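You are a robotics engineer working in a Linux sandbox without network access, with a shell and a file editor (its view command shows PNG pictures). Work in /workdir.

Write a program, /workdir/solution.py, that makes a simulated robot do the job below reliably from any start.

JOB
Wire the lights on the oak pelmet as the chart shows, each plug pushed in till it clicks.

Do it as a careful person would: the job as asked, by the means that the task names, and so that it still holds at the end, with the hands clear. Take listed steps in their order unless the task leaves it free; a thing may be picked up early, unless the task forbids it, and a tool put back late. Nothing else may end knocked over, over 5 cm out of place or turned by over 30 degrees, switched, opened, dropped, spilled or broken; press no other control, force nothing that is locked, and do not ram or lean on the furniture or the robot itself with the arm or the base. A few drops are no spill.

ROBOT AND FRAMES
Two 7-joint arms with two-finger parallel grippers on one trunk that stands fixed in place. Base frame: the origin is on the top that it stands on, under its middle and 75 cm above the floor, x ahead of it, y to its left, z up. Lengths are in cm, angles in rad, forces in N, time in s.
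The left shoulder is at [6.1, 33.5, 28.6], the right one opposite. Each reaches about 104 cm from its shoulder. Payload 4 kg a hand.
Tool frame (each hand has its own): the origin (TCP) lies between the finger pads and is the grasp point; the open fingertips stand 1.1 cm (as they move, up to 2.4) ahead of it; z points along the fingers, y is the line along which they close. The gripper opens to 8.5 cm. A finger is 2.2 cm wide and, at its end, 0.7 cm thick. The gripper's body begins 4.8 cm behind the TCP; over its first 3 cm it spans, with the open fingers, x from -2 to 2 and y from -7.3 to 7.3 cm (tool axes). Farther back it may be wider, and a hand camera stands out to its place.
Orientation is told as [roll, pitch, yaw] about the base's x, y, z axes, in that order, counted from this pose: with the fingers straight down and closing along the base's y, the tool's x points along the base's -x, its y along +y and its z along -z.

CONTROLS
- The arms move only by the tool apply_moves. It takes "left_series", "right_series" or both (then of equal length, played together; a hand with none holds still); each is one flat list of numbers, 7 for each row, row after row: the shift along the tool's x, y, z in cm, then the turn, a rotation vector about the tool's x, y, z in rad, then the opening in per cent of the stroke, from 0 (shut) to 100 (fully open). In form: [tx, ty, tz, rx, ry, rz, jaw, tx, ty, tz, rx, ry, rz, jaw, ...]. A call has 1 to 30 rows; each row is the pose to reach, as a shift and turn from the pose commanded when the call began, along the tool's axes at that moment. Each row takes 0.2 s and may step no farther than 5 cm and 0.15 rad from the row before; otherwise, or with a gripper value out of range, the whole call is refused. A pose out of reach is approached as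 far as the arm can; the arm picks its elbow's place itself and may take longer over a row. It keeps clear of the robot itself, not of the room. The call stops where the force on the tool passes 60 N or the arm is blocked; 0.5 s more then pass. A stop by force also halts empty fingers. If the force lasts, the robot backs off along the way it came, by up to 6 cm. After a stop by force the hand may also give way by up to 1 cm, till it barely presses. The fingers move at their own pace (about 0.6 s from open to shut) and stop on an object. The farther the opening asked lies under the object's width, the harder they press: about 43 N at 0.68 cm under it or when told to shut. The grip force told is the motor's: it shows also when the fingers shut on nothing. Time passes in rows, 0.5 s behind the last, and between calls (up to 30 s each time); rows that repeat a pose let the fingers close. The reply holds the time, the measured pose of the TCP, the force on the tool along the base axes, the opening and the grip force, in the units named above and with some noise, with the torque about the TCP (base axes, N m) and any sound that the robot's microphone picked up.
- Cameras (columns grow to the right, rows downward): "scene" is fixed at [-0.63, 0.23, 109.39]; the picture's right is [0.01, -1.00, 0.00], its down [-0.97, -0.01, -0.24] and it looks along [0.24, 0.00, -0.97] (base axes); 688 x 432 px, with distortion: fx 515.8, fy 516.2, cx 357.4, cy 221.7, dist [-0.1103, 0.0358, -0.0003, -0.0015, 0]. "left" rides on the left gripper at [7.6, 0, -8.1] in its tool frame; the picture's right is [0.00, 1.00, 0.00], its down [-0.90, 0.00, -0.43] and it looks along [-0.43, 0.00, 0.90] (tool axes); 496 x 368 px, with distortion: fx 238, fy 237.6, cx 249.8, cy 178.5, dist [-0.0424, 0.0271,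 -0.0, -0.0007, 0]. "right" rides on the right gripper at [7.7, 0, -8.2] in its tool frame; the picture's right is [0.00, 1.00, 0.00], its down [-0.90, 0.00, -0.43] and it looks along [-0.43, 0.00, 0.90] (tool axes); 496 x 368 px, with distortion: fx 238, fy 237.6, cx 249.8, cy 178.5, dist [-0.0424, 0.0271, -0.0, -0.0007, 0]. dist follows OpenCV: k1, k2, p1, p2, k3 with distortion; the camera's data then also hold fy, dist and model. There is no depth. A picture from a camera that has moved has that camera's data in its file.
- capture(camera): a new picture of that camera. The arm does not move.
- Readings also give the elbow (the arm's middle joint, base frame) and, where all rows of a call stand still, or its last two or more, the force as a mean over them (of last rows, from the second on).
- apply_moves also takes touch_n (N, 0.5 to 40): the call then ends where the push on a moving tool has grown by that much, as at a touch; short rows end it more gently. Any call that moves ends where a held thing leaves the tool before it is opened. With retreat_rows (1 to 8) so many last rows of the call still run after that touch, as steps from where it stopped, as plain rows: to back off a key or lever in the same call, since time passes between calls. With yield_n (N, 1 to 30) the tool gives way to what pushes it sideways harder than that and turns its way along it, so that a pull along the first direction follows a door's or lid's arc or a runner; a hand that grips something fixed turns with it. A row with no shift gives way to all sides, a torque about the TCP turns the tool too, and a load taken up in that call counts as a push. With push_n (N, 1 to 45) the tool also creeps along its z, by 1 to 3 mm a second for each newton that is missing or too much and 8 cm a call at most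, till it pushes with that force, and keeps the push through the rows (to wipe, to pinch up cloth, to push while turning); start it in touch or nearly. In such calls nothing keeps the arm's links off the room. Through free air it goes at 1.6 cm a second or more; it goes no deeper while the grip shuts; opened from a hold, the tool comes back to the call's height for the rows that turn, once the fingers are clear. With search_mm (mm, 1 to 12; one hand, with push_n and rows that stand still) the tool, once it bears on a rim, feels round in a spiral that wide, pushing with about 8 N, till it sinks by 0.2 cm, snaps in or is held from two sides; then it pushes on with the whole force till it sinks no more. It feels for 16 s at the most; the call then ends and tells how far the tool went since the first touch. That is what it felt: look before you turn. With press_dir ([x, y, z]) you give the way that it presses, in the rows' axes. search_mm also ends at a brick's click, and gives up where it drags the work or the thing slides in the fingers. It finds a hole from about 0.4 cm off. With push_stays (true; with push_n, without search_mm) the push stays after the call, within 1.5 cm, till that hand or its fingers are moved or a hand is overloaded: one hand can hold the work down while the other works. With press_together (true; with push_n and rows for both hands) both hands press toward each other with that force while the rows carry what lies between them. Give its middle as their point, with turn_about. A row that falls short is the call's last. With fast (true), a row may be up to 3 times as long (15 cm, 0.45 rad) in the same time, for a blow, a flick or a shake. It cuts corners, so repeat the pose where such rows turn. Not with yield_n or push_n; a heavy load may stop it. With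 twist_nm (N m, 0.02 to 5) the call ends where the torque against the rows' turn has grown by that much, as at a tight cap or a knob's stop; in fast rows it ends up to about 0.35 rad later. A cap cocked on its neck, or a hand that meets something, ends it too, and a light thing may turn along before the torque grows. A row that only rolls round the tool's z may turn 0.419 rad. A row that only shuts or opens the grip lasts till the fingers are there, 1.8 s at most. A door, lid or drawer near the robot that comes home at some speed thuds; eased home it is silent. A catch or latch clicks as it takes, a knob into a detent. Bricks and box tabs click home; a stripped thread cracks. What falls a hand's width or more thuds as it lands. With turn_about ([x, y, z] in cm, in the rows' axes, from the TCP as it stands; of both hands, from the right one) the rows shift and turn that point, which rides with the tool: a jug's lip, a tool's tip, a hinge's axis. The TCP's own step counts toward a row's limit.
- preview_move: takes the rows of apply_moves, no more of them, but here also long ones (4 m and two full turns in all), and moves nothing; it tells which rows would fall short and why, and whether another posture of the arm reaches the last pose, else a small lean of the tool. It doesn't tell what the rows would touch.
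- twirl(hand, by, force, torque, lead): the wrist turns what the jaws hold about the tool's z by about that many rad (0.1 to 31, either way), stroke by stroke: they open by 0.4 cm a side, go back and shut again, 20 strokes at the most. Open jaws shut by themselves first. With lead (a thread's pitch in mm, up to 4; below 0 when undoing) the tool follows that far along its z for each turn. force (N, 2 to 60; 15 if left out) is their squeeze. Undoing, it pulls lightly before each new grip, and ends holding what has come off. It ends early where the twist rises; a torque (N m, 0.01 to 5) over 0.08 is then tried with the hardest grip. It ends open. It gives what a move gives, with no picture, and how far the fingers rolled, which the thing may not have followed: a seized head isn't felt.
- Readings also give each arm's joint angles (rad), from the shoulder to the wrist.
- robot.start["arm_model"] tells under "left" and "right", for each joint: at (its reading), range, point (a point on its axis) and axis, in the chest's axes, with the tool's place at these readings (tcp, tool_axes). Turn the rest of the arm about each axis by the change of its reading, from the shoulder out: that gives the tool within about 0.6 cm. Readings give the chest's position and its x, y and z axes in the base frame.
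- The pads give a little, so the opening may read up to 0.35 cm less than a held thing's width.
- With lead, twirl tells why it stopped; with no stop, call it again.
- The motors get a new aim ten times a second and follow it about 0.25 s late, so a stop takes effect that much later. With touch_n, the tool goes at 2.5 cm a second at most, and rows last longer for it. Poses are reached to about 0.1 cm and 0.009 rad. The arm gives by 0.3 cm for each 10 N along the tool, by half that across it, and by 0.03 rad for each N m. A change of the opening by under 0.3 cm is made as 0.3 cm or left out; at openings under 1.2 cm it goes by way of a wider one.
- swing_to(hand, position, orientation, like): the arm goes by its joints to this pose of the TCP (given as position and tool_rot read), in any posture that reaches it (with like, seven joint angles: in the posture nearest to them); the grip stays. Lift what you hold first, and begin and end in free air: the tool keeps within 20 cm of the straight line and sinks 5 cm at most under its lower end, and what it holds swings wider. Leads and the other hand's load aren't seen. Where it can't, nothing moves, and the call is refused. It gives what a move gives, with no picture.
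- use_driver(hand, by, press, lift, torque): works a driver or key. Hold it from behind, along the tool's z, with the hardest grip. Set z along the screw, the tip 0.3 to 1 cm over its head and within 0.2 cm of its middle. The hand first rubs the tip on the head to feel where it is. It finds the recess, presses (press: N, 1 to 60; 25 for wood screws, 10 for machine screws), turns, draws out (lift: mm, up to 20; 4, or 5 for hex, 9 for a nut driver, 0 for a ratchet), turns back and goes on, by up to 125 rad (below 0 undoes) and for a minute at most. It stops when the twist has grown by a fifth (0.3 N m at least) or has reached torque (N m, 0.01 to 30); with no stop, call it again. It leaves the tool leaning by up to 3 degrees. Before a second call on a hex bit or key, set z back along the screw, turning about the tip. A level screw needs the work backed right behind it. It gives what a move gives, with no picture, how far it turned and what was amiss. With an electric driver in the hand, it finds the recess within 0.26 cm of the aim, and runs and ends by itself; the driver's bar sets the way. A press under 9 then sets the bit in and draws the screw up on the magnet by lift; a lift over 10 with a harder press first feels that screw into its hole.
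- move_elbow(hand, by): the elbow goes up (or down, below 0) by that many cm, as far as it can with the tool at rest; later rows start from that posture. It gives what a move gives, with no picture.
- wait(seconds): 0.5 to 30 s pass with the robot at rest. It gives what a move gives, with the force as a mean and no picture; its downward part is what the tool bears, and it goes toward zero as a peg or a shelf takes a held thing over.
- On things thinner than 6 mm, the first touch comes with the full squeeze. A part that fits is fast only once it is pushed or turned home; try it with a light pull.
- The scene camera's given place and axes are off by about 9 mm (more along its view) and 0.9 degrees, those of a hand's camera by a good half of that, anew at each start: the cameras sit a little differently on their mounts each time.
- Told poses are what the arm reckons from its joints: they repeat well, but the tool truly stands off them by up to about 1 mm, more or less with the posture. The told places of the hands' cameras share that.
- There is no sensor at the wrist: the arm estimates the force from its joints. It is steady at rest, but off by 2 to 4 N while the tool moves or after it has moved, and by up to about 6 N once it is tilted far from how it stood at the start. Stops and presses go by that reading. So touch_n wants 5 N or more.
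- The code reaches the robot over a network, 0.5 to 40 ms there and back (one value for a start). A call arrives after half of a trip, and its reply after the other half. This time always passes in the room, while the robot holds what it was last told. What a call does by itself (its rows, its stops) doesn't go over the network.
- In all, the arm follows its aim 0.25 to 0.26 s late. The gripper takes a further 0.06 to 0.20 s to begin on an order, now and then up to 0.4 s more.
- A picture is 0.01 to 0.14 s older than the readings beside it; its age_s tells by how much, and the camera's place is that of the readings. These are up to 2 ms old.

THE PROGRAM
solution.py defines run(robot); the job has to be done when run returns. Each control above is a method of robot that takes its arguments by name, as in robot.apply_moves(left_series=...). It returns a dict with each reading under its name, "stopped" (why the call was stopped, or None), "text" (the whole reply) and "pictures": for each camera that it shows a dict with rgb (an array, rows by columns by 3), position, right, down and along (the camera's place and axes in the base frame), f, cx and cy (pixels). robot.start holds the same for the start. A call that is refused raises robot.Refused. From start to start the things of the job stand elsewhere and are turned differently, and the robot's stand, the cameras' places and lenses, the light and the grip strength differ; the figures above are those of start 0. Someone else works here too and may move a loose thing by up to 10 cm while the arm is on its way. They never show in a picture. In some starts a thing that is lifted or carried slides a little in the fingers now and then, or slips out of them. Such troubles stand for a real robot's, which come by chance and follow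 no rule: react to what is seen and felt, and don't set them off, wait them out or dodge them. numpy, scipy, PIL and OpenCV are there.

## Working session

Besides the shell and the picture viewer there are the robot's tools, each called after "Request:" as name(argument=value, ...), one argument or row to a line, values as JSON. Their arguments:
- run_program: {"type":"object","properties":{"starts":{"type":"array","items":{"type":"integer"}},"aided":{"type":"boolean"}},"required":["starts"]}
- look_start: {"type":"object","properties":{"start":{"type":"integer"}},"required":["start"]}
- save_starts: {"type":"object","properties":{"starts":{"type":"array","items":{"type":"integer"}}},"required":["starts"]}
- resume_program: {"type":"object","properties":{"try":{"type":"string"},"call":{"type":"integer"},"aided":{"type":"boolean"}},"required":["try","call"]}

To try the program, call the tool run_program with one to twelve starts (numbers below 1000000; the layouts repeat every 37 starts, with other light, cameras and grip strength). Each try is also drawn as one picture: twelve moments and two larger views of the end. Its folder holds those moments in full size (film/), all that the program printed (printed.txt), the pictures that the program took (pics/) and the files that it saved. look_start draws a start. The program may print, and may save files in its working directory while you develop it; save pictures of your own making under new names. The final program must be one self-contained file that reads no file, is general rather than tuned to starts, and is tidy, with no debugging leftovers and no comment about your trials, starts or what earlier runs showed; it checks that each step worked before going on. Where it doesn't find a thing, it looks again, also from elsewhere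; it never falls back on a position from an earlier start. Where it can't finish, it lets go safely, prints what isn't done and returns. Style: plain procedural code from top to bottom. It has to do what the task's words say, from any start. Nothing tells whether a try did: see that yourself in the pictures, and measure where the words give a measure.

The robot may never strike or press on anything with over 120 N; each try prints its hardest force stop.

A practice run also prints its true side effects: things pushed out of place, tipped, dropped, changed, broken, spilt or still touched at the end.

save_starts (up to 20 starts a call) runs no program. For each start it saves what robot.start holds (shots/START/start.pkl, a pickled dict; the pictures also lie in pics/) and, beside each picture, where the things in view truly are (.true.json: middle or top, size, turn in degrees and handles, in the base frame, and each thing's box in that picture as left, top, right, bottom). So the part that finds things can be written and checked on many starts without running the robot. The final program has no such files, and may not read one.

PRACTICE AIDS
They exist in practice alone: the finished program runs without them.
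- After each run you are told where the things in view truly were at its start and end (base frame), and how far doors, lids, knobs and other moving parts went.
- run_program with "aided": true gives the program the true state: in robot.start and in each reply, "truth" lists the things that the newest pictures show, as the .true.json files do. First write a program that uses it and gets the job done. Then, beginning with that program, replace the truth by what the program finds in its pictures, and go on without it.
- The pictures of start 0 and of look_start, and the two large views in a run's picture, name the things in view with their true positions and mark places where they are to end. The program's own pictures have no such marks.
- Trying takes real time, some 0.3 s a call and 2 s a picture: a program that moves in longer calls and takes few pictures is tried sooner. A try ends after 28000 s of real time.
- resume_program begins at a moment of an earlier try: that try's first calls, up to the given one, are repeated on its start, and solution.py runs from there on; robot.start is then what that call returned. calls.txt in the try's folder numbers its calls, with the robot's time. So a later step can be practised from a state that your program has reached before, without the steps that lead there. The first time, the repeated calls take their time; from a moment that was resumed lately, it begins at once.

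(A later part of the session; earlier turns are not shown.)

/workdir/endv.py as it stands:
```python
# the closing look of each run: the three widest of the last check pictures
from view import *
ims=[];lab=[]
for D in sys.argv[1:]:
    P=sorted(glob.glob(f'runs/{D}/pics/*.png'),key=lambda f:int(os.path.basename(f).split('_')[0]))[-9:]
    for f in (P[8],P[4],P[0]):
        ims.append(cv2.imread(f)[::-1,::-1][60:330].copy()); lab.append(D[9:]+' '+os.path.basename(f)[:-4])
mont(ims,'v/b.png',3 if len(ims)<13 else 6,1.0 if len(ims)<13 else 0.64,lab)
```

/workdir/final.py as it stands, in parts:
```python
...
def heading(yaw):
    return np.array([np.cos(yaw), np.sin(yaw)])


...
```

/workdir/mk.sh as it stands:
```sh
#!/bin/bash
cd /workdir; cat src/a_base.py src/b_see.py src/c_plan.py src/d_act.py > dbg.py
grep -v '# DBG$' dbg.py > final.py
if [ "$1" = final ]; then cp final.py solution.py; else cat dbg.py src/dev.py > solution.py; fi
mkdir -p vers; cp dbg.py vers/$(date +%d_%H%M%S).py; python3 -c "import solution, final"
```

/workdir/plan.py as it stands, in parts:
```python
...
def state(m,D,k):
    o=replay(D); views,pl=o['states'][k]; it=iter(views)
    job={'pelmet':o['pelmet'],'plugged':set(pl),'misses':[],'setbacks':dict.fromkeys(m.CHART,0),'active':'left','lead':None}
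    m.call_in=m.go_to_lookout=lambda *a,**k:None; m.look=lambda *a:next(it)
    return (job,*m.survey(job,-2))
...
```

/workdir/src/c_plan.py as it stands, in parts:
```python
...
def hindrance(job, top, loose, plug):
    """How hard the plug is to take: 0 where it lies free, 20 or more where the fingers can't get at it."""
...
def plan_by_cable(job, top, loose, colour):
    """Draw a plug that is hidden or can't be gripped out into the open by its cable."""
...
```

Request:
resume_program(
  try="026_start243",
  call=276,
)

```text
start 243: the program ran to its end; ended at 640 s after 151 calls; force stops 0; side effects: none; picture: runs/029_start243/film.png
truly, at the start (base frame, cm): black lead middle [24.5, 41.7, 0.7]; black plug middle [28.5, 37.4, 0.7], turned -93.0 degrees; red lead middle [15.1, 25.3, 0.3]; red plug middle [20.6, 32.0, 0.7], turned -67.0 degrees; red plug middle [23.8, 24.7, 0.7], turned -67.0 degrees; white lead middle [15.6, 5.3, 0.3]; white plug middle [17.9, 16.7, 0.7], turned -52.0 degrees; white plug middle [27.2, 5.0, 0.7], turned -52.0 degrees; blue lead middle [11.7, -16.4, 0.3]; blue plug middle [21.4, -8.5, 0.7], turned -93.0 degrees; yellow plug middle [26.1, -14.6, 0.7], turned -69.0 degrees; yellow plug middle [29.0, -22.1, 0.7], turned -69.0 degrees; wiring chart middle [57.5, 34.5, 12.1], turned -90.0 degrees; sealant gun middle [67.5, -4.0, 12.6], turned 180.0 degrees; upstand sample middle [68.0, -25.0, 12.5], turned 180.0 degrees; sealant gun trigger middle [76.7, -1.7, 12.6], slid to -0.0 (shut 0.0, open 2.2)
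truly, at the end (base frame, cm): black lead middle [26.4, 38.5, 1.5]; black plug middle [33.1, 34.3, 3.1], turned -90.0 degrees; red lead middle [25.5, 12.6, 2.2]; red plug middle [33.1, 17.5, 3.1], turned -89.0 degrees; red plug middle [33.1, 7.7, 3.1], turned -90.0 degrees; white lead middle [25.1, 20.8, 1.3]; white plug middle [33.0, 30.7, 3.0], turned -90.0 degrees; white plug middle [33.1, 11.1, 3.1], turned -90.0 degrees; blue lead middle [26.5, -13.3, 2.2]; blue plug middle [33.0, 0.9, 3.1], turned -89.0 degrees; yellow lead middle [25.8, -0.6, 1.8]; yellow plug middle [33.1, 4.3, 3.1], turned -90.0 degrees; yellow plug middle [33.1, -5.5, 3.1], turned -90.0 degrees; brass edge pull middle [35.9, -50.7, 2.3], turned -90.0 degrees; coin cup middle [27.1, -50.9, 2.7], turned -89.0 degrees; note clip middle [37.6, -45.0, 3.4], turned -90.0 degrees
truly, parts that move: sealant gun trigger slides from 0 (shut) to 22 (open) mm: -0 at the start, -0 to -0 on the way, -0 at the end
none; yellow right 0.0 0 10 [28.6, -8.1] -1.25; True; none; S3 l; L2 l; L3 l; 9
```

```bash
cd /workdir; ./mk.sh; grep -n 'argsort(costs)' src/c_plan.py; grep -n 'early touch' src/d_act.py; cat > t9.py <<'EOF'
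from plan import *
m=mod('final.py')
D='026_start243'; k=8
job,top,loose=state(m,D,k)
for p in loose: p['hindrance']=m.hindrance(job,top,loose,p); print(p['colour'],p['centre'].round(1),round(p['yaw'],2),round(p['hindrance'],1))
pa=m.plan_aside; cg=m.choose_grip; n=[0]; tl=m.trace_lead
def choose_grip(*a,**kw): n[0]+=1; return cg(*a,**kw)
m.choose_grip=choose_grip
def trace_lead(*a):
    r=tl(*a); print([(int(p[0]),int(p[1]),round(float(s),1)) for p,y,s in r][::2]); return r
m.trace_lead=trace_lead
def plan_aside(job,top,loose,plug,yaw,*a):
    n[0]=0; r=pa(job,top,loose,plug,yaw,*a); print(plug['overhang'],(plug['centre']-plug['overhang']*m.heading(plug['yaw'])).round(1),round(plug['yaw'],2),round(yaw,2),n[0],r is not None); return r
m.plan_aside=plan_aside
print(k,m.plan_by_cable(job,top,loose,'blue') is not None)
EOF
python3 t9.py
```

```text
238:    for index in np.argsort(costs)[:6]:
130:            grip["back"] += max(seated - 1.1 - x, 0.0)   # an early touch: the plug juts out farther than reckoned
yellow [ 26.  -13.1] -1.18 0.0
blue [22.8 -6.6] -0.52 1.9
blue [ 16.3 -15.3] 0.0 0.0
[(18, -2, 0.0), (16, -1, 0.6), (14, -1, 0.5), (12, -1, 0.4), (10, -2, 0.5), (9, -3, 0.5), (7, -4, 0.4), (6, -6, 0.2), (5, -8, 0.1), (5, -10, 0.0), (4, -12, 0.0), (3, -13, 0.0), (3, -15, 0.0), (2, -17, 0.0), (2, -19, 0.0), (1, -21, 0.0)]
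8 False
```

```bash
cd /workdir; ./mk.sh final; cmp final.py solution.py && echo same; wc -l solution.py; awk 'length>120' solution.py; grep -n -i -E 'DBG|pickle|open\(|truth|trial|earlier|debug|imwrite|print\(' solution.py; python3 -m pyflakes solution.py 2>&1 | head; python3 - <<'EOF'
import ast
src=open('solution.py').read(); t=ast.parse(src)
names=[n.name for n in t.body if isinstance(n,ast.FunctionDef)]+[x.id for n in t.body if isinstance(n,ast.Assign) for tg in n.targets for x in ast.walk(tg) if isinstance(x,ast.Name)]
used={n.id for n in ast.walk(t) if isinstance(n,ast.Name) and isinstance(n.ctx,ast.Load)}
print('unused:',[n for n in names if n not in used])
EOF
grep -n '#' solution.py | grep -v -- '-----' | cut -c1-150; md5sum solution.py
```

```text
same
1098 solution.py
1092:        print("Not done: the pelmet's sockets were not found, so nothing is wired.")
1098:    print(f"Not done: {'; '.join(missing)}." if missing else "Done: all nine plugs are seen to be home.")
python3.13: No module named pyflakes
unused: []
10:# The pelmet, in its own frame: x from the sockets' face, y to the left of the splitter's middle.
15:WORK_EDGE_Y = -40.0   # past the pelmet's right end, other things stand on the bench
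18:BOXES = [(38.5, 11.0, 5.0), (26.5, 7.4, 4.7), (0.0, 13.4, 4.0),      # middle, width, depth
21:# The chart: the sockets of each lead, left end first. The black lead is fixed to the supply.
24:LEAD_LENGTH = {"black": 29, "red": 26, "white": 36, "yellow": 26, "blue": 40}   # between the ends' middles
25:LOOP_DEPTH = {"black": 15.5, "red": 12.5, "white": 13.5, "yellow": 12.5, "blue": 12.5}   # once plugged in
27:# A plug lies with its axis this high; from its middle, the body ends at 1.35 and the pin at 2.3.
31:# An overexposed picture clips above this level; the bench's wood has about these ratios of red, green and blue.
35:# How long to keep trying.
37:MAX_SETBACKS = 10   # steps with one lead that plug nothing in
39:# The robot.
43:SHOULDER = np.array([6.1, 33.5, 28.6])   # the left one
47:ELBOW_OUT = [-0.4, 0.45, -0.7, 1.7, 0.2, 1.3, 2.7]   # joint angles, alike for the mirrored arms
127:    upright = max(0.0, slope - 1.35)   # an upright upper arm lets joints 1 and 3 wind up
403:            job[hand]["pelmet"] = job["pelmet"].copy()   # each arm reckons places a little differently
422:    glare = (colours - around)[..., 2] / np.maximum(255 - around[..., 2], 12)   # blue burns out last
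436:    edge = job["pelmet"][0] - (0.3 if z < SOCKET_Z else 0.0)   # the board juts out under the sockets
538:# A step takes a plug with a grip along a route of poses (middle, yaw, lift, tilt), then into a socket or down.
599:        return None   # a lead that is crossed from above shows on both sides, in separate pieces
737:    under_shoulder = np.maximum(17 - np.linalg.norm(abs(points) - SHOULDER[:2], axis=-1), 0)   # hard to reach
739:    for back in (4, 8):   # where its cable is going to lie
884:    raised = seeming_height - (0.5 if plug["colour"] == "white" else 0.2)   # the lit top shows best
898:        grip["clearance"], grip["gaps"] = -0.1, (0.05, 0.8)   # with the fingertips on the bench
964:            grip["back"] += max(seated - 1.1 - x, 0.0)   # an early touch: the plug juts out farther than reckoned
1083:    for hand in refused:   # the other arm is out of the way by now
997109d9de9cf4f3e1be28b4193eb419  solution.py
```

Request:
run_program(
  starts=[300,301,302,303,304,305,306,307,308,309,310,311],
)

```text
start 300: the program ran to its end; ended at 547 s after 369 calls; force stops 0; side effects: none; picture: runs/030_start300/film.png
truly, at the start (base frame, cm): black lead middle [30.1, 38.4, 0.7]; black plug middle [35.0, 32.4, 0.7], turned -92.0 degrees; red lead middle [17.5, 23.9, 0.3]; red plug middle [24.6, 29.0, 0.7], turned -82.0 degrees; red plug middle [25.8, 21.0, 0.7], turned -82.0 degrees; white lead middle [15.4, 2.5, 0.4]; white plug middle [24.8, 9.3, 0.7], turned -94.0 degrees; white plug middle [23.7, -5.6, 0.7], turned -94.0 degrees; blue lead middle [19.8, -4.4, 0.3]; blue plug middle [31.8, -0.6, 0.7], turned -114.0 degrees; blue plug middle [24.8, -16.0, 0.7], turned -114.0 degrees; yellow lead middle [27.5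, -22.0, 0.3]; yellow plug middle [35.1, -17.6, 0.7], turned -88.0 degrees; yellow plug middle [35.4, -25.6, 0.7], turned -88.0 degrees; wiring chart middle [62.4, 34.5, 12.1], turned -90.0 degrees; note clip middle [42.6, -35.0, 3.4], turned -90.0 degrees
truly, at the end (base frame, cm): black lead middle [31.3, 38.5, 1.5]; black plug middle [38.1, 34.3, 3.1], turned -90.0 degrees; red lead middle [30.6, 12.6, 1.8]; red plug middle [38.1, 17.5, 3.1], turned -90.0 degrees; red plug middle [38.1, 7.7, 3.1], turned -90.0 degrees; white lead middle [30.2, 20.9, 1.5]; white plug middle [38.1, 30.7, 3.1], turned -90.0 degrees; white plug middle [38.1, 11.1, 3.1], turned -90.0 degrees; blue lead middle [31.8, -13.3, 1.8]; blue plug middle [38.1, 0.9, 3.1], turned -90.0 degrees; blue plug middle [38.1, -27.5, 3.1], turned -90.0 degrees; yellow lead middle [30.5, -0.6, 2.3]; yellow plug middle [38.1, 4.3, 3.1], turned -90.0 degrees; yellow plug middle [38.1, -5.5, 3.1], turned -90.0 degrees; coin cup middle [32.1, -50.9, 2.7], turned -89.0 degrees; coin cup middle [23.5, -50.9, 2.7], turned -90.0 degrees
Done: all nine plugs are seen to be home.

start 301: the program ran to its end; ended at 539 s after 371 calls; force stops 0; side effects: none; picture: runs/030_start301/film.png
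truly, at the start (base frame, cm): black lead middle [24.2, 34.0, 0.7]; black plug middle [27.6, 27.8, 0.7], turned -91.0 degrees; red lead middle [12.5, 20.9, 0.3]; red plug middle [20.6, 24.1, 0.7], turned -96.0 degrees; red plug middle [19.8, 16.1, 0.7], turned -96.0 degrees; white lead middle [18.6, 12.8, 0.3]; white plug middle [29.8, 15.7, 0.7], turned -115.0 degrees; white plug middle [23.4, 2.2, 0.7], turned -115.0 degrees; blue lead middle [17.3, -12.5, 0.3]; blue plug middle [28.4, -6.4, 0.7], turned -103.0 degrees; blue plug middle [24.4, -23.0, 0.7], turned -103.0 degrees; yellow lead middle [18.5, -34.5, 0.3]; yellow plug middle [24.9, -28.6, 0.7], turned -75.0 degrees; yellow plug middle [27.0, -36.3, 0.7], turned -75.0 degrees; wiring chart middle [57.4, 29.5, 12.1], turned -90.0 degrees; sealant gun middle [67.5, -9.0, 12.6], turned -180.0 degrees
truly, at the end (base frame, cm): black lead middle [26.3, 33.7, 1.5]; black plug middle [33.1, 29.3, 3.1], turned -90.0 degrees; red lead middle [25.7, 7.6, 1.6]; red plug middle [33.1, 12.5, 3.1], turned -90.0 degrees; red plug middle [33.1, 2.7, 3.1], turned -90.0 degrees; white lead middle [25.2, 15.6, 1.4]; white plug middle [33.1, 25.7, 3.1], turned -90.0 degrees; white plug middle [33.1, 6.1, 3.1], turned -90.0 degrees; blue lead middle [26.8, -18.3, 1.8]; blue plug middle [33.1, -4.1, 3.1], turned -89.0 degrees; blue plug middle [33.1, -32.5, 3.1], turned -90.0 degrees; yellow lead middle [25.7, -5.7, 1.6]; yellow plug middle [33.0, -0.7, 3.2], turned -90.0 degrees; yellow plug middle [33.1, -10.5, 3.1], turned -90.0 degrees; brass edge pull middle [35.9, -55.7, 2.3], turned -90.0 degrees; coin cup middle [27.1, -55.9, 2.7], turned -89.0 degrees
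Done: all nine plugs are seen to be home.

start 302: the program ran to its end; ended at 622 s after 370 calls; force stops 0; side effects: none; picture: runs/030_start302/film.png
truly, at the start (base frame, cm): black lead middle [28.9, 45.6, 0.7]; black plug middle [31.9, 40.3, 0.7], turned -93.0 degrees; red lead middle [18.7, 33.4, 0.3]; red plug middle [27.4, 33.4, 0.7], turned -117.0 degrees; red plug middle [23.8, 26.3, 0.7], turned -117.0 degrees; white lead middle [15.3, 7.3, 0.3]; white plug middle [22.3, 16.5, 0.7], turned -77.0 degrees; white plug middle [25.6, 1.9, 0.7], turned -77.0 degrees; blue lead middle [17.6, -13.0, 0.3]; blue plug middle [27.7, -5.5, 0.7], turned -96.0 degrees; blue plug middle [26.0, -22.4, 0.7], turned -96.0 degrees; yellow lead middle [26.6, -20.5, 0.3]; yellow plug middle [34.7, -15.6, 0.7], turned -97.0 degrees; yellow plug middle [33.6, -23.5, 0.7], turned -98.0 degrees; wiring chart middle [63.1, 39.3, 12.1], turned -92.0 degrees; note clip middle [42.6, -30.0, 3.4], turned -90.0 degrees
truly, at the end (base frame, cm): black lead middle [31.4, 43.5, 1.5]; black plug middle [38.1, 39.3, 3.1], turned -90.0 degrees; red lead middle [30.6, 17.6, 1.9]; red plug middle [38.1, 22.5, 3.1], turned -90.0 degrees; red plug middle [38.1, 12.7, 3.1], turned -90.0 degrees; white lead middle [30.0, 25.9, 1.9]; white plug middle [38.1, 35.7, 3.1], turned -90.0 degrees; white plug middle [38.1, 16.1, 3.1], turned -90.0 degrees; blue lead middle [31.9, -8.3, 1.5]; blue plug middle [38.1, 5.9, 3.1], turned -90.0 degrees; yellow lead middle [31.0, 2.8, 1.6]; yellow plug middle [38.1, 9.3, 3.1], turned -90.0 degrees; yellow plug middle [38.0, -0.5, 3.1], turned -90.0 degrees; cash drawer case middle [33.9, -66.5, 3.0], turned -90.0 degrees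; coin cup middle [32.1, -45.9, 2.7], turned -89.0 degrees; coin cup middle [23.5, -45.9, 2.7], turned -90.0 degrees
truly, parts that move: sealant gun trigger slides from 0 (shut) to 22 (open) mm: -0 at the start, -0 to -0 on the way, -0 at the end
Done: all nine plugs are seen to be home.

start 303: the program ran to its end; ended at 608 s after 393 calls; force stops 0; side effects: none; picture: runs/030_start303/film.png
truly, at the start (base frame, cm): black lead middle [23.3, 34.0, 0.7]; black plug middle [24.5, 27.2, 0.7], turned -92.0 degrees; red lead middle [11.5, 21.3, 0.3]; red plug middle [20.0, 23.3, 0.7], turned -103.0 degrees; red plug middle [18.2, 15.6, 0.7], turned -103.0 degrees; white lead middle [14.7, -2.6, 0.4]; white plug middle [26.2, -0.6, 0.7], turned -121.0 degrees; white plug middle [18.6, -13.6, 0.7], turned -121.0 degrees; blue lead middle [13.4, -12.8, 0.3]; blue plug middle [25.3, -8.6, 0.7], turned -113.0 degrees; yellow lead middle [19.2, -26.4, 0.3]; yellow plug middle [25.2, -20.1, 0.7], turned -71.0 degrees; yellow plug middle [27.8, -27.7, 0.7], turned -71.0 degrees; wiring chart middle [56.3, 29.5, 12.1], turned -93.0 degrees; sealant gun middle [67.5, -9.0, 12.6], turned -180.0 degrees; note clip middle [37.6, -40.0, 3.4], turned -90.0 degrees
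truly, at the end (base frame, cm): black lead middle [26.3, 33.8, 1.6]; black plug middle [33.1, 29.3, 3.1], turned -90.0 degrees; red lead middle [25.5, 7.6, 1.8]; red plug middle [33.0, 12.5, 3.1], turned -90.0 degrees; red plug middle [33.1, 2.7, 3.1], turned -90.0 degrees; white lead middle [25.1, 16.0, 1.5]; white plug middle [33.0, 25.7, 3.1], turned -90.0 degrees; white plug middle [33.0, 6.1, 3.1], turned -90.0 degrees; blue lead middle [26.9, -18.2, 1.4]; blue plug middle [33.1, -4.1, 3.1], turned -90.0 degrees; blue plug middle [33.1, -32.5, 3.1], turned -90.0 degrees; yellow lead middle [25.8, -5.7, 1.6]; yellow plug middle [33.1, -0.7, 3.1], turned -90.0 degrees; yellow plug middle [33.1, -10.5, 3.1], turned -90.0 degrees; brass edge pull middle [35.9, -55.7, 2.3], turned -90.0 degrees; coin cup middle [27.1, -55.9, 2.7], turned -89.0 degrees
truly, parts that move: sealant gun trigger slides from 0 (shut) to 22 (open) mm: -0 at the start, -0 to -0 on the way, -0 at the end
Done: all nine plugs are seen to be home.

start 304: the program ran to its end; ended at 553 s after 386 calls; force stops 0; side effects: none; picture: runs/030_start304/film.png
truly, at the start (base frame, cm): black lead middle [23.1, 37.0, 0.7]; black plug middle [24.2, 33.0, 0.7], turned -83.0 degrees; red lead middle [19.0, 19.6, 0.3]; red plug middle [25.8, 25.2, 0.7], turned -77.0 degrees; red plug middle [27.5, 17.5, 0.7], turned -77.0 degrees; white lead middle [15.4, 8.9, 0.3]; white plug middle [27.2, 12.1, 0.7], turned -113.0 degrees; white plug middle [19.8, -1.0, 0.7], turned -111.0 degrees; blue lead middle [10.8, -14.6, 0.3]; blue plug middle [21.2, -7.5, 0.7], turned -98.0 degrees; blue plug middle [19.0, -24.3, 0.7], turned -98.0 degrees; yellow lead middle [20.4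, -32.8, 0.3]; yellow plug middle [27.8, -28.3, 0.7], turned -86.0 degrees; yellow plug middle [28.4, -36.2, 0.7], turned -86.0 degrees; wiring chart middle [54.9, 29.6, 12.1], turned -89.0 degrees; sealant gun middle [67.5, -9.0, 12.6], turned 180.0 degrees
truly, at the end (base frame, cm): black lead middle [26.4, 33.8, 1.6]; black plug middle [33.1, 29.3, 3.1], turned -90.0 degrees; red lead middle [25.6, 7.6, 1.9]; red plug middle [33.1, 12.5, 3.1], turned -90.0 degrees; red plug middle [33.1, 2.7, 3.1], turned -90.0 degrees; white lead middle [25.0, 15.9, 1.9]; white plug middle [33.1, 25.7, 3.1], turned -90.0 degrees; white plug middle [33.1, 6.1, 3.1], turned -90.0 degrees; blue lead middle [26.8, -18.3, 1.8]; blue plug middle [33.1, -4.1, 3.1], turned -89.0 degrees; blue plug middle [33.1, -32.5, 3.1], turned -90.0 degrees; yellow lead middle [25.5, -5.6, 2.1]; yellow plug middle [33.1, -0.7, 3.1], turned -90.0 degrees; yellow plug middle [33.1, -10.5, 3.1], turned -90.0 degrees; brass edge pull middle [35.9, -55.7, 2.3], turned -90.0 degrees; coin cup middle [27.1, -55.9, 2.7], turned -89.0 degrees
Done: all nine plugs are seen to be home.

start 305: the program ran to its end; ended at 597 s after 373 calls; force stops 0; side effects: none; picture: runs/030_start305/film.png
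truly, at the start (base frame, cm): black lead middle [29.5, 43.9, 0.7]; black plug middle [33.4, 37.7, 0.7], turned -92.0 degrees; red lead middle [17.5, 36.8, 0.3]; red plug middle [26.2, 36.2, 0.7], turned -121.0 degrees; red plug middle [22.0, 29.3, 0.7], turned -121.0 degrees; white lead middle [21.8, 1.7, 0.3]; white plug middle [27.6, 11.8, 0.7], turned -70.0 degrees; white plug middle [32.7, -2.4, 0.7], turned -70.0 degrees; blue lead middle [21.5, -3.3, 0.4]; blue plug middle [32.4, 3.2, 0.7], turned -102.0 degrees; blue plug middle [28.9, -13.5, 0.7], turned -102.0 degrees; yellow lead middle [20.6, -20.8, 0.3]; yellow plug middle [28.5, -17.0, 0.7], turned -92.0 degrees; yellow plug middle [28.2, -25.0, 0.7], turned -92.0 degrees; wiring chart middle [63.4, 40.0, 12.1], turned -91.0 degrees; note clip middle [42.6, -30.0, 3.4], turned -90.0 degrees
truly, at the end (base frame, cm): black lead middle [31.3, 43.7, 1.5]; black plug middle [38.0, 39.3, 3.1], turned -90.0 degrees; red lead middle [30.6, 17.6, 1.8]; red plug middle [38.1, 22.5, 3.1], turned -90.0 degrees; red plug middle [38.1, 12.7, 3.1], turned -90.0 degrees; white lead middle [30.2, 26.0, 1.4]; white plug middle [38.1, 35.7, 3.1], turned -90.0 degrees; white plug middle [38.0, 16.1, 3.1], turned -90.0 degrees; blue lead middle [31.7, -8.3, 1.7]; blue plug middle [38.1, 5.9, 3.1], turned -89.0 degrees; blue plug middle [38.1, -22.5, 3.1], turned -90.0 degrees; yellow lead middle [30.5, 4.4, 2.1]; yellow plug middle [38.1, 9.3, 3.1], turned -90.0 degrees; yellow plug middle [38.1, -0.5, 3.1], turned -90.0 degrees; cash drawer case middle [33.9, -66.5, 3.0], turned -90.0 degrees; coin cup middle [32.1, -45.9, 2.7], turned -89.0 degrees
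Done: all nine plugs are seen to be home.

start 306: the program ran to its end; ended at 515 s after 347 calls; force stops 0; side effects: none; picture: runs/030_start306/film.png
truly, at the start (base frame, cm): black lead middle [28.6, 26.6, 0.7]; black plug middle [30.7, 21.5, 0.7], turned -93.0 degrees; red lead middle [24.1, 10.1, 0.3]; red plug middle [31.7, 14.5, 0.7], turned -87.0 degrees; red plug middle [32.1, 6.5, 0.7], turned -87.0 degrees; white lead middle [10.9, -7.9, 0.3]; white plug middle [19.2, 0.3, 0.7], turned -86.0 degrees; white plug middle [20.3, -14.7, 0.7], turned -86.0 degrees; blue lead middle [23.7, -31.7, 0.3]; blue plug middle [33.8, -24.1, 0.7], turned -95.0 degrees; blue plug middle [32.2, -41.1, 0.7], turned -95.0 degrees; yellow lead middle [25.0, -34.6, 0.3]; yellow plug middle [31.1, -28.3, 0.7], turned -72.0 degrees; yellow plug middle [33.6, -35.9, 0.7], turned -72.0 degrees; upstand sample middle [73.0, -40.0, 12.5], turned -180.0 degrees; note clip middle [42.6, -50.0, 3.4], turned -90.0 degrees
truly, at the end (base frame, cm): black lead middle [31.3, 23.7, 1.6]; black plug middle [38.1, 19.3, 3.1], turned -90.0 degrees; red lead middle [30.6, -2.4, 1.8]; red plug middle [38.1, 2.5, 3.1], turned -89.0 degrees; red plug middle [38.1, -7.3, 3.1], turned -90.0 degrees; white lead middle [30.0, 5.9, 1.8]; white plug middle [38.1, 15.7, 3.1], turned -90.0 degrees; white plug middle [38.1, -3.9, 3.0], turned -90.0 degrees; blue lead middle [31.9, -28.2, 1.3]; blue plug middle [38.1, -14.1, 3.1], turned -89.0 degrees; blue plug middle [38.1, -42.5, 3.1], turned -90.0 degrees; yellow lead middle [30.7, -15.7, 1.5]; yellow plug middle [38.1, -10.7, 3.1], turned -89.0 degrees; yellow plug middle [38.1, -20.5, 3.0], turned -90.0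 degrees; coin cup middle [32.1, -58.7, 2.7], turned -92.0 degrees; coin cup middle [23.5, -58.7, 2.7], turned -87.0 degrees
Done: all nine plugs are seen to be home.

start 307: the program ran to its end; ended at 610 s after 409 calls; force stops 0; side effects: none; picture: runs/030_start307/film.png
truly, at the start (base frame, cm): black lead middle [23.5, 35.6, 0.7]; black plug middle [25.4, 29.7, 0.7], turned -94.0 degrees; red lead middle [12.5, 12.2, 0.3]; red plug middle [20.4, 15.9, 0.7], turned -92.0 degrees; red plug middle [20.1, 7.9, 0.7], turned -92.0 degrees; white lead middle [15.6, 6.9, 0.3]; white plug middle [27.1, 11.5, 0.7], turned -123.0 degrees; white plug middle [19.0, -1.1, 0.7], turned -123.0 degrees; blue lead middle [17.2, -11.4, 0.3]; blue plug middle [29.8, -10.6, 0.7], turned -129.0 degrees; blue plug middle [19.2, -23.9, 0.7], turned -129.0 degrees; yellow lead middle [20.2, -24.8, 0.3]; yellow plug middle [27.7, -20.3, 0.7], turned -86.0 degrees; yellow plug middle [28.2, -28.3, 0.7], turned -86.0 degrees; wiring chart middle [56.6, 29.8, 12.1], turned -90.0 degrees; sealant gun middle [67.5, -9.0, 12.6], turned -180.0 degrees
truly, at the end (base frame, cm): black lead middle [26.3, 33.7, 1.6]; black plug middle [33.1, 29.3, 3.1], turned -90.0 degrees; red lead middle [25.8, 7.0, 1.5]; red plug middle [33.1, 12.5, 3.1], turned -90.0 degrees; red plug middle [33.1, 2.7, 3.2], turned -90.0 degrees; white lead middle [26.2, 14.3, 2.1]; white plug middle [33.1, 25.7, 3.1], turned -90.0 degrees; white plug middle [33.1, 6.1, 3.1], turned -90.0 degrees; blue lead middle [26.8, -18.3, 1.8]; blue plug middle [33.1, -4.1, 3.1], turned -90.0 degrees; blue plug middle [33.1, -32.5, 3.1], turned -90.0 degrees; yellow lead middle [25.5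, -5.6, 2.1]; yellow plug middle [33.1, -0.7, 3.1], turned -90.0 degrees; yellow plug middle [33.1, -10.5, 3.1], turned -90.0 degrees; brass edge pull middle [35.9, -55.7, 2.3], turned -90.0 degrees; coin cup middle [27.1, -55.9, 2.7], turned -89.0 degrees
Done: all nine plugs are seen to be home.

start 308: the program ran to its end; ended at 540 s after 346 calls; force stops 0; side effects: none; picture: runs/030_start308/film.png
truly, at the start (base frame, cm): black lead middle [28.2, 37.1, 0.7]; black plug middle [29.4, 32.1, 0.7], turned -94.0 degrees; red lead middle [18.5, 23.2, 0.3]; red plug middle [27.3, 22.8, 0.7], turned -120.0 degrees; red plug middle [23.3, 15.9, 0.7], turned -120.0 degrees; white lead middle [13.1, -11.4, 0.3]; white plug middle [17.3, 0.1, 0.7], turned -54.0 degrees; white plug middle [24.3, -14.2, 0.7], turned -64.0 degrees; blue lead middle [22.8, -8.3, 0.3]; blue plug middle [34.6, -3.7, 0.7], turned -111.0 degrees; blue plug middle [28.5, -19.6, 0.7], turned -111.0 degrees; yellow lead middle [24.5, -33.3, 0.3]; yellow plug middle [30.1, -26.6, 0.7], turned -67.0 degrees; yellow plug middle [33.2, -33.9, 0.7], turned -67.0 degrees; wiring chart middle [60.9, 29.3, 12.1], turned -88.0 degrees; note clip middle [42.6, -40.0, 3.4], turned -90.0 degrees
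truly, at the end (base frame, cm): black lead middle [31.3, 33.8, 1.6]; black plug middle [38.1, 29.3, 3.1], turned -90.0 degrees; red lead middle [30.6, 7.6, 1.7]; red plug middle [38.1, 12.5, 3.1], turned -90.0 degrees; red plug middle [38.1, 2.7, 3.1], turned -90.0 degrees; white lead middle [30.2, 15.9, 1.4]; white plug middle [38.1, 25.7, 3.1], turned -90.0 degrees; white plug middle [38.1, 6.1, 3.0], turned -90.0 degrees; blue lead middle [31.9, -18.2, 1.4]; blue plug middle [38.1, -32.5, 3.1], turned -90.0 degrees; yellow lead middle [30.7, -5.7, 1.4]; yellow plug middle [38.1, -0.7, 3.0], turned -90.0 degrees; coin cup middle [32.1, -55.9, 2.7], turned -89.0 degrees; coin cup middle [23.5, -55.9, 2.7], turned -90.0 degrees; coin cup middle [32.1, -48.7, 2.7], turned -92.0 degrees; brass edge pull middle [40.9, -55.7, 2.3], turned -90.0 degrees
Done: all nine plugs are seen to be home.

start 309: the program ran to its end; ended at 541 s after 347 calls; force stops 0; side effects: none; picture: runs/030_start309/film.png
truly, at the start (base frame, cm): black lead middle [24.2, 34.9, 0.7]; black plug middle [27.7, 29.9, 0.7], turned -85.0 degrees; red lead middle [17.0, 20.1, 0.3]; red plug middle [24.1, 25.2, 0.7], turned -82.0 degrees; red plug middle [25.2, 17.2, 0.7], turned -82.0 degrees; white lead middle [10.4, -7.3, 0.3]; white plug middle [18.2, 1.3, 0.7], turned -82.0 degrees; white plug middle [20.2, -13.6, 0.7], turned -82.0 degrees; blue lead middle [19.3, -23.7, 0.3]; blue plug middle [28.0, -14.5, 0.7], turned -85.0 degrees; blue plug middle [29.2, -31.4, 0.7], turned -86.0 degrees; yellow lead middle [16.5, -29.3, 0.4]; yellow plug middle [25.2, -27.5, 0.7], turned -104.0 degrees; yellow plug middle [22.8, -35.0, 0.7], turned -105.0 degrees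; upstand sample middle [68.0, -30.0, 12.5], turned -180.0 degrees; sealant gun middle [67.5, -9.0, 12.6], turned -180.0 degrees
truly, at the end (base frame, cm): black lead middle [26.3, 33.6, 1.5]; black plug middle [33.1, 29.3, 3.1], turned -90.0 degrees; red lead middle [25.6, 7.6, 1.8]; red plug middle [33.1, 12.5, 3.1], turned -90.0 degrees; red plug middle [33.1, 2.7, 3.1], turned -90.0 degrees; white lead middle [25.2, 16.0, 1.5]; white plug middle [33.1, 25.7, 3.1], turned -90.0 degrees; white plug middle [33.1, 6.1, 3.1], turned -90.0 degrees; blue lead middle [26.7, -18.3, 1.9]; blue plug middle [33.1, -4.1, 3.1], turned -89.0 degrees; blue plug middle [33.1, -32.5, 3.1], turned -90.0 degrees; yellow lead middle [25.8, -5.6, 1.6]; yellow plug middle [33.1, -0.7, 3.1], turned -90.0 degrees; yellow plug middle [33.1, -10.5, 3.1], turned -90.0 degrees; coin cup middle [27.1, -55.9, 2.7], turned -89.0 degrees; brass edge pull middle [35.9, -55.7, 2.3], turned -90.0 degrees
Done: all nine plugs are seen to be home.

start 310: the program ran to its end; ended at 576 s after 373 calls; force stops 0; side effects: none; picture: runs/030_start310/film.png
truly, at the start (base frame, cm): black lead middle [23.9, 35.3, 0.7]; black plug middle [27.0, 30.0, 0.7], turned -90.0 degrees; red lead middle [14.0, 20.6, 0.3]; red plug middle [22.3, 23.5, 0.7], turned -97.0 degrees; red plug middle [21.2, 15.6, 0.7], turned -97.0 degrees; white lead middle [16.8, -5.7, 0.4]; white plug middle [26.0, 1.4, 0.7], turned -93.0 degrees; white plug middle [25.2, -13.6, 0.7], turned -92.0 degrees; blue lead middle [16.5, -11.5, 0.3]; blue plug middle [27.4, -4.8, 0.7], turned -98.0 degrees; blue plug middle [24.3, -21.5, 0.7], turned -102.0 degrees; yellow lead middle [16.4,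 -28.9, 0.3]; yellow plug middle [24.8, -26.5, 0.7], turned -102.0 degrees; yellow plug middle [23.1, -34.3, 0.7], turned -102.0 degrees; wiring chart middle [57.0, 29.2, 12.1], turned -90.0 degrees; sealant gun middle [67.5, -9.0, 12.6], turned 180.0 degrees
truly, at the end (base frame, cm): black lead middle [26.4, 33.6, 1.5]; black plug middle [33.1, 29.3, 3.1], turned -90.0 degrees; red lead middle [25.5, 7.6, 1.8]; red plug middle [33.1, 12.5, 3.1], turned -90.0 degrees; red plug middle [33.0, 2.7, 3.1], turned -90.0 degrees; white lead middle [25.2, 15.9, 1.4]; white plug middle [33.1, 25.7, 3.1], turned -90.0 degrees; white plug middle [33.1, 6.1, 3.1], turned -90.0 degrees; blue lead middle [26.9, -18.2, 1.4]; blue plug middle [33.0, -4.1, 3.1], turned -90.0 degrees; blue plug middle [33.1, -32.5, 3.1], turned -90.0 degrees; yellow lead middle [25.7, -5.7, 1.5]; yellow plug middle [33.1, -0.7, 3.1], turned -90.0 degrees; yellow plug middle [33.0, -10.5, 3.1], turned -90.0 degrees; brass edge pull middle [35.9, -55.7, 2.3], turned -90.0 degrees; coin cup middle [27.1, -55.9, 2.7], turned -89.0 degrees
Done: all nine plugs are seen to be home.

start 311: the program ran to its end; ended at 533 s after 367 calls; force stops 0; side effects: none; picture: runs/030_start311/film.png
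truly, at the start (base frame, cm): black lead middle [24.6, 36.5, 0.7]; black plug middle [28.7, 31.9, 0.7], turned -96.0 degrees; red lead middle [9.4, 19.1, 0.3]; red plug middle [16.1, 24.8, 0.7], turned -77.0 degrees; red plug middle [17.9, 17.0, 0.7], turned -77.0 degrees; white lead middle [21.2, 10.0, 0.3]; white plug middle [30.1, 17.5, 0.7], turned -90.0 degrees; white plug middle [30.0, 2.5, 0.7], turned -90.0 degrees; blue lead middle [11.9, -16.3, 0.3]; blue plug middle [21.0, -7.6, 0.7], turned -89.0 degrees; blue plug middle [21.4, -24.6, 0.7], turned -89.0 degrees; yellow lead middle [21.1, -26.1, 0.3]; yellow plug middle [29.7, -25.2, 0.7], turned -112.0 degrees; yellow plug middle [26.8, -32.6, 0.7], turned -112.0 degrees; wiring chart middle [57.0, 29.5, 12.1], turned -90.0 degrees; sealant gun middle [67.5, -9.0, 12.6], turned -180.0 degrees
truly, at the end (base frame, cm): black lead middle [26.3, 33.5, 1.5]; black plug middle [33.1, 29.3, 3.1], turned -90.0 degrees; red lead middle [25.5, 7.6, 2.2]; red plug middle [33.1, 12.5, 3.1], turned -90.0 degrees; red plug middle [33.1, 2.7, 3.1], turned -90.0 degrees; white lead middle [25.1, 15.9, 1.6]; white plug middle [33.1, 25.7, 3.1], turned -90.0 degrees; white plug middle [33.1, 6.1, 3.1], turned -90.0 degrees; blue lead middle [27.0, -18.2, 1.4]; blue plug middle [33.1, -4.1, 3.1], turned -90.0 degrees; blue plug middle [33.1, -32.5, 3.1], turned -90.0 degrees; yellow lead middle [25.8, -5.7, 1.5]; yellow plug middle [33.1, -0.7, 3.1], turned -90.0 degrees; yellow plug middle [33.1, -10.5, 3.1], turned -90.0 degrees; brass edge pull middle [35.9, -55.7, 2.3], turned -90.0 degrees; coin cup middle [27.1, -55.9, 2.7], turned -89.0 degrees
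Done: all nine plugs are seen to be home.
```

```bash
cd /workdir; python3 endv.py 030_start302 030_start308 030_start305
```

```text
(no output)
```

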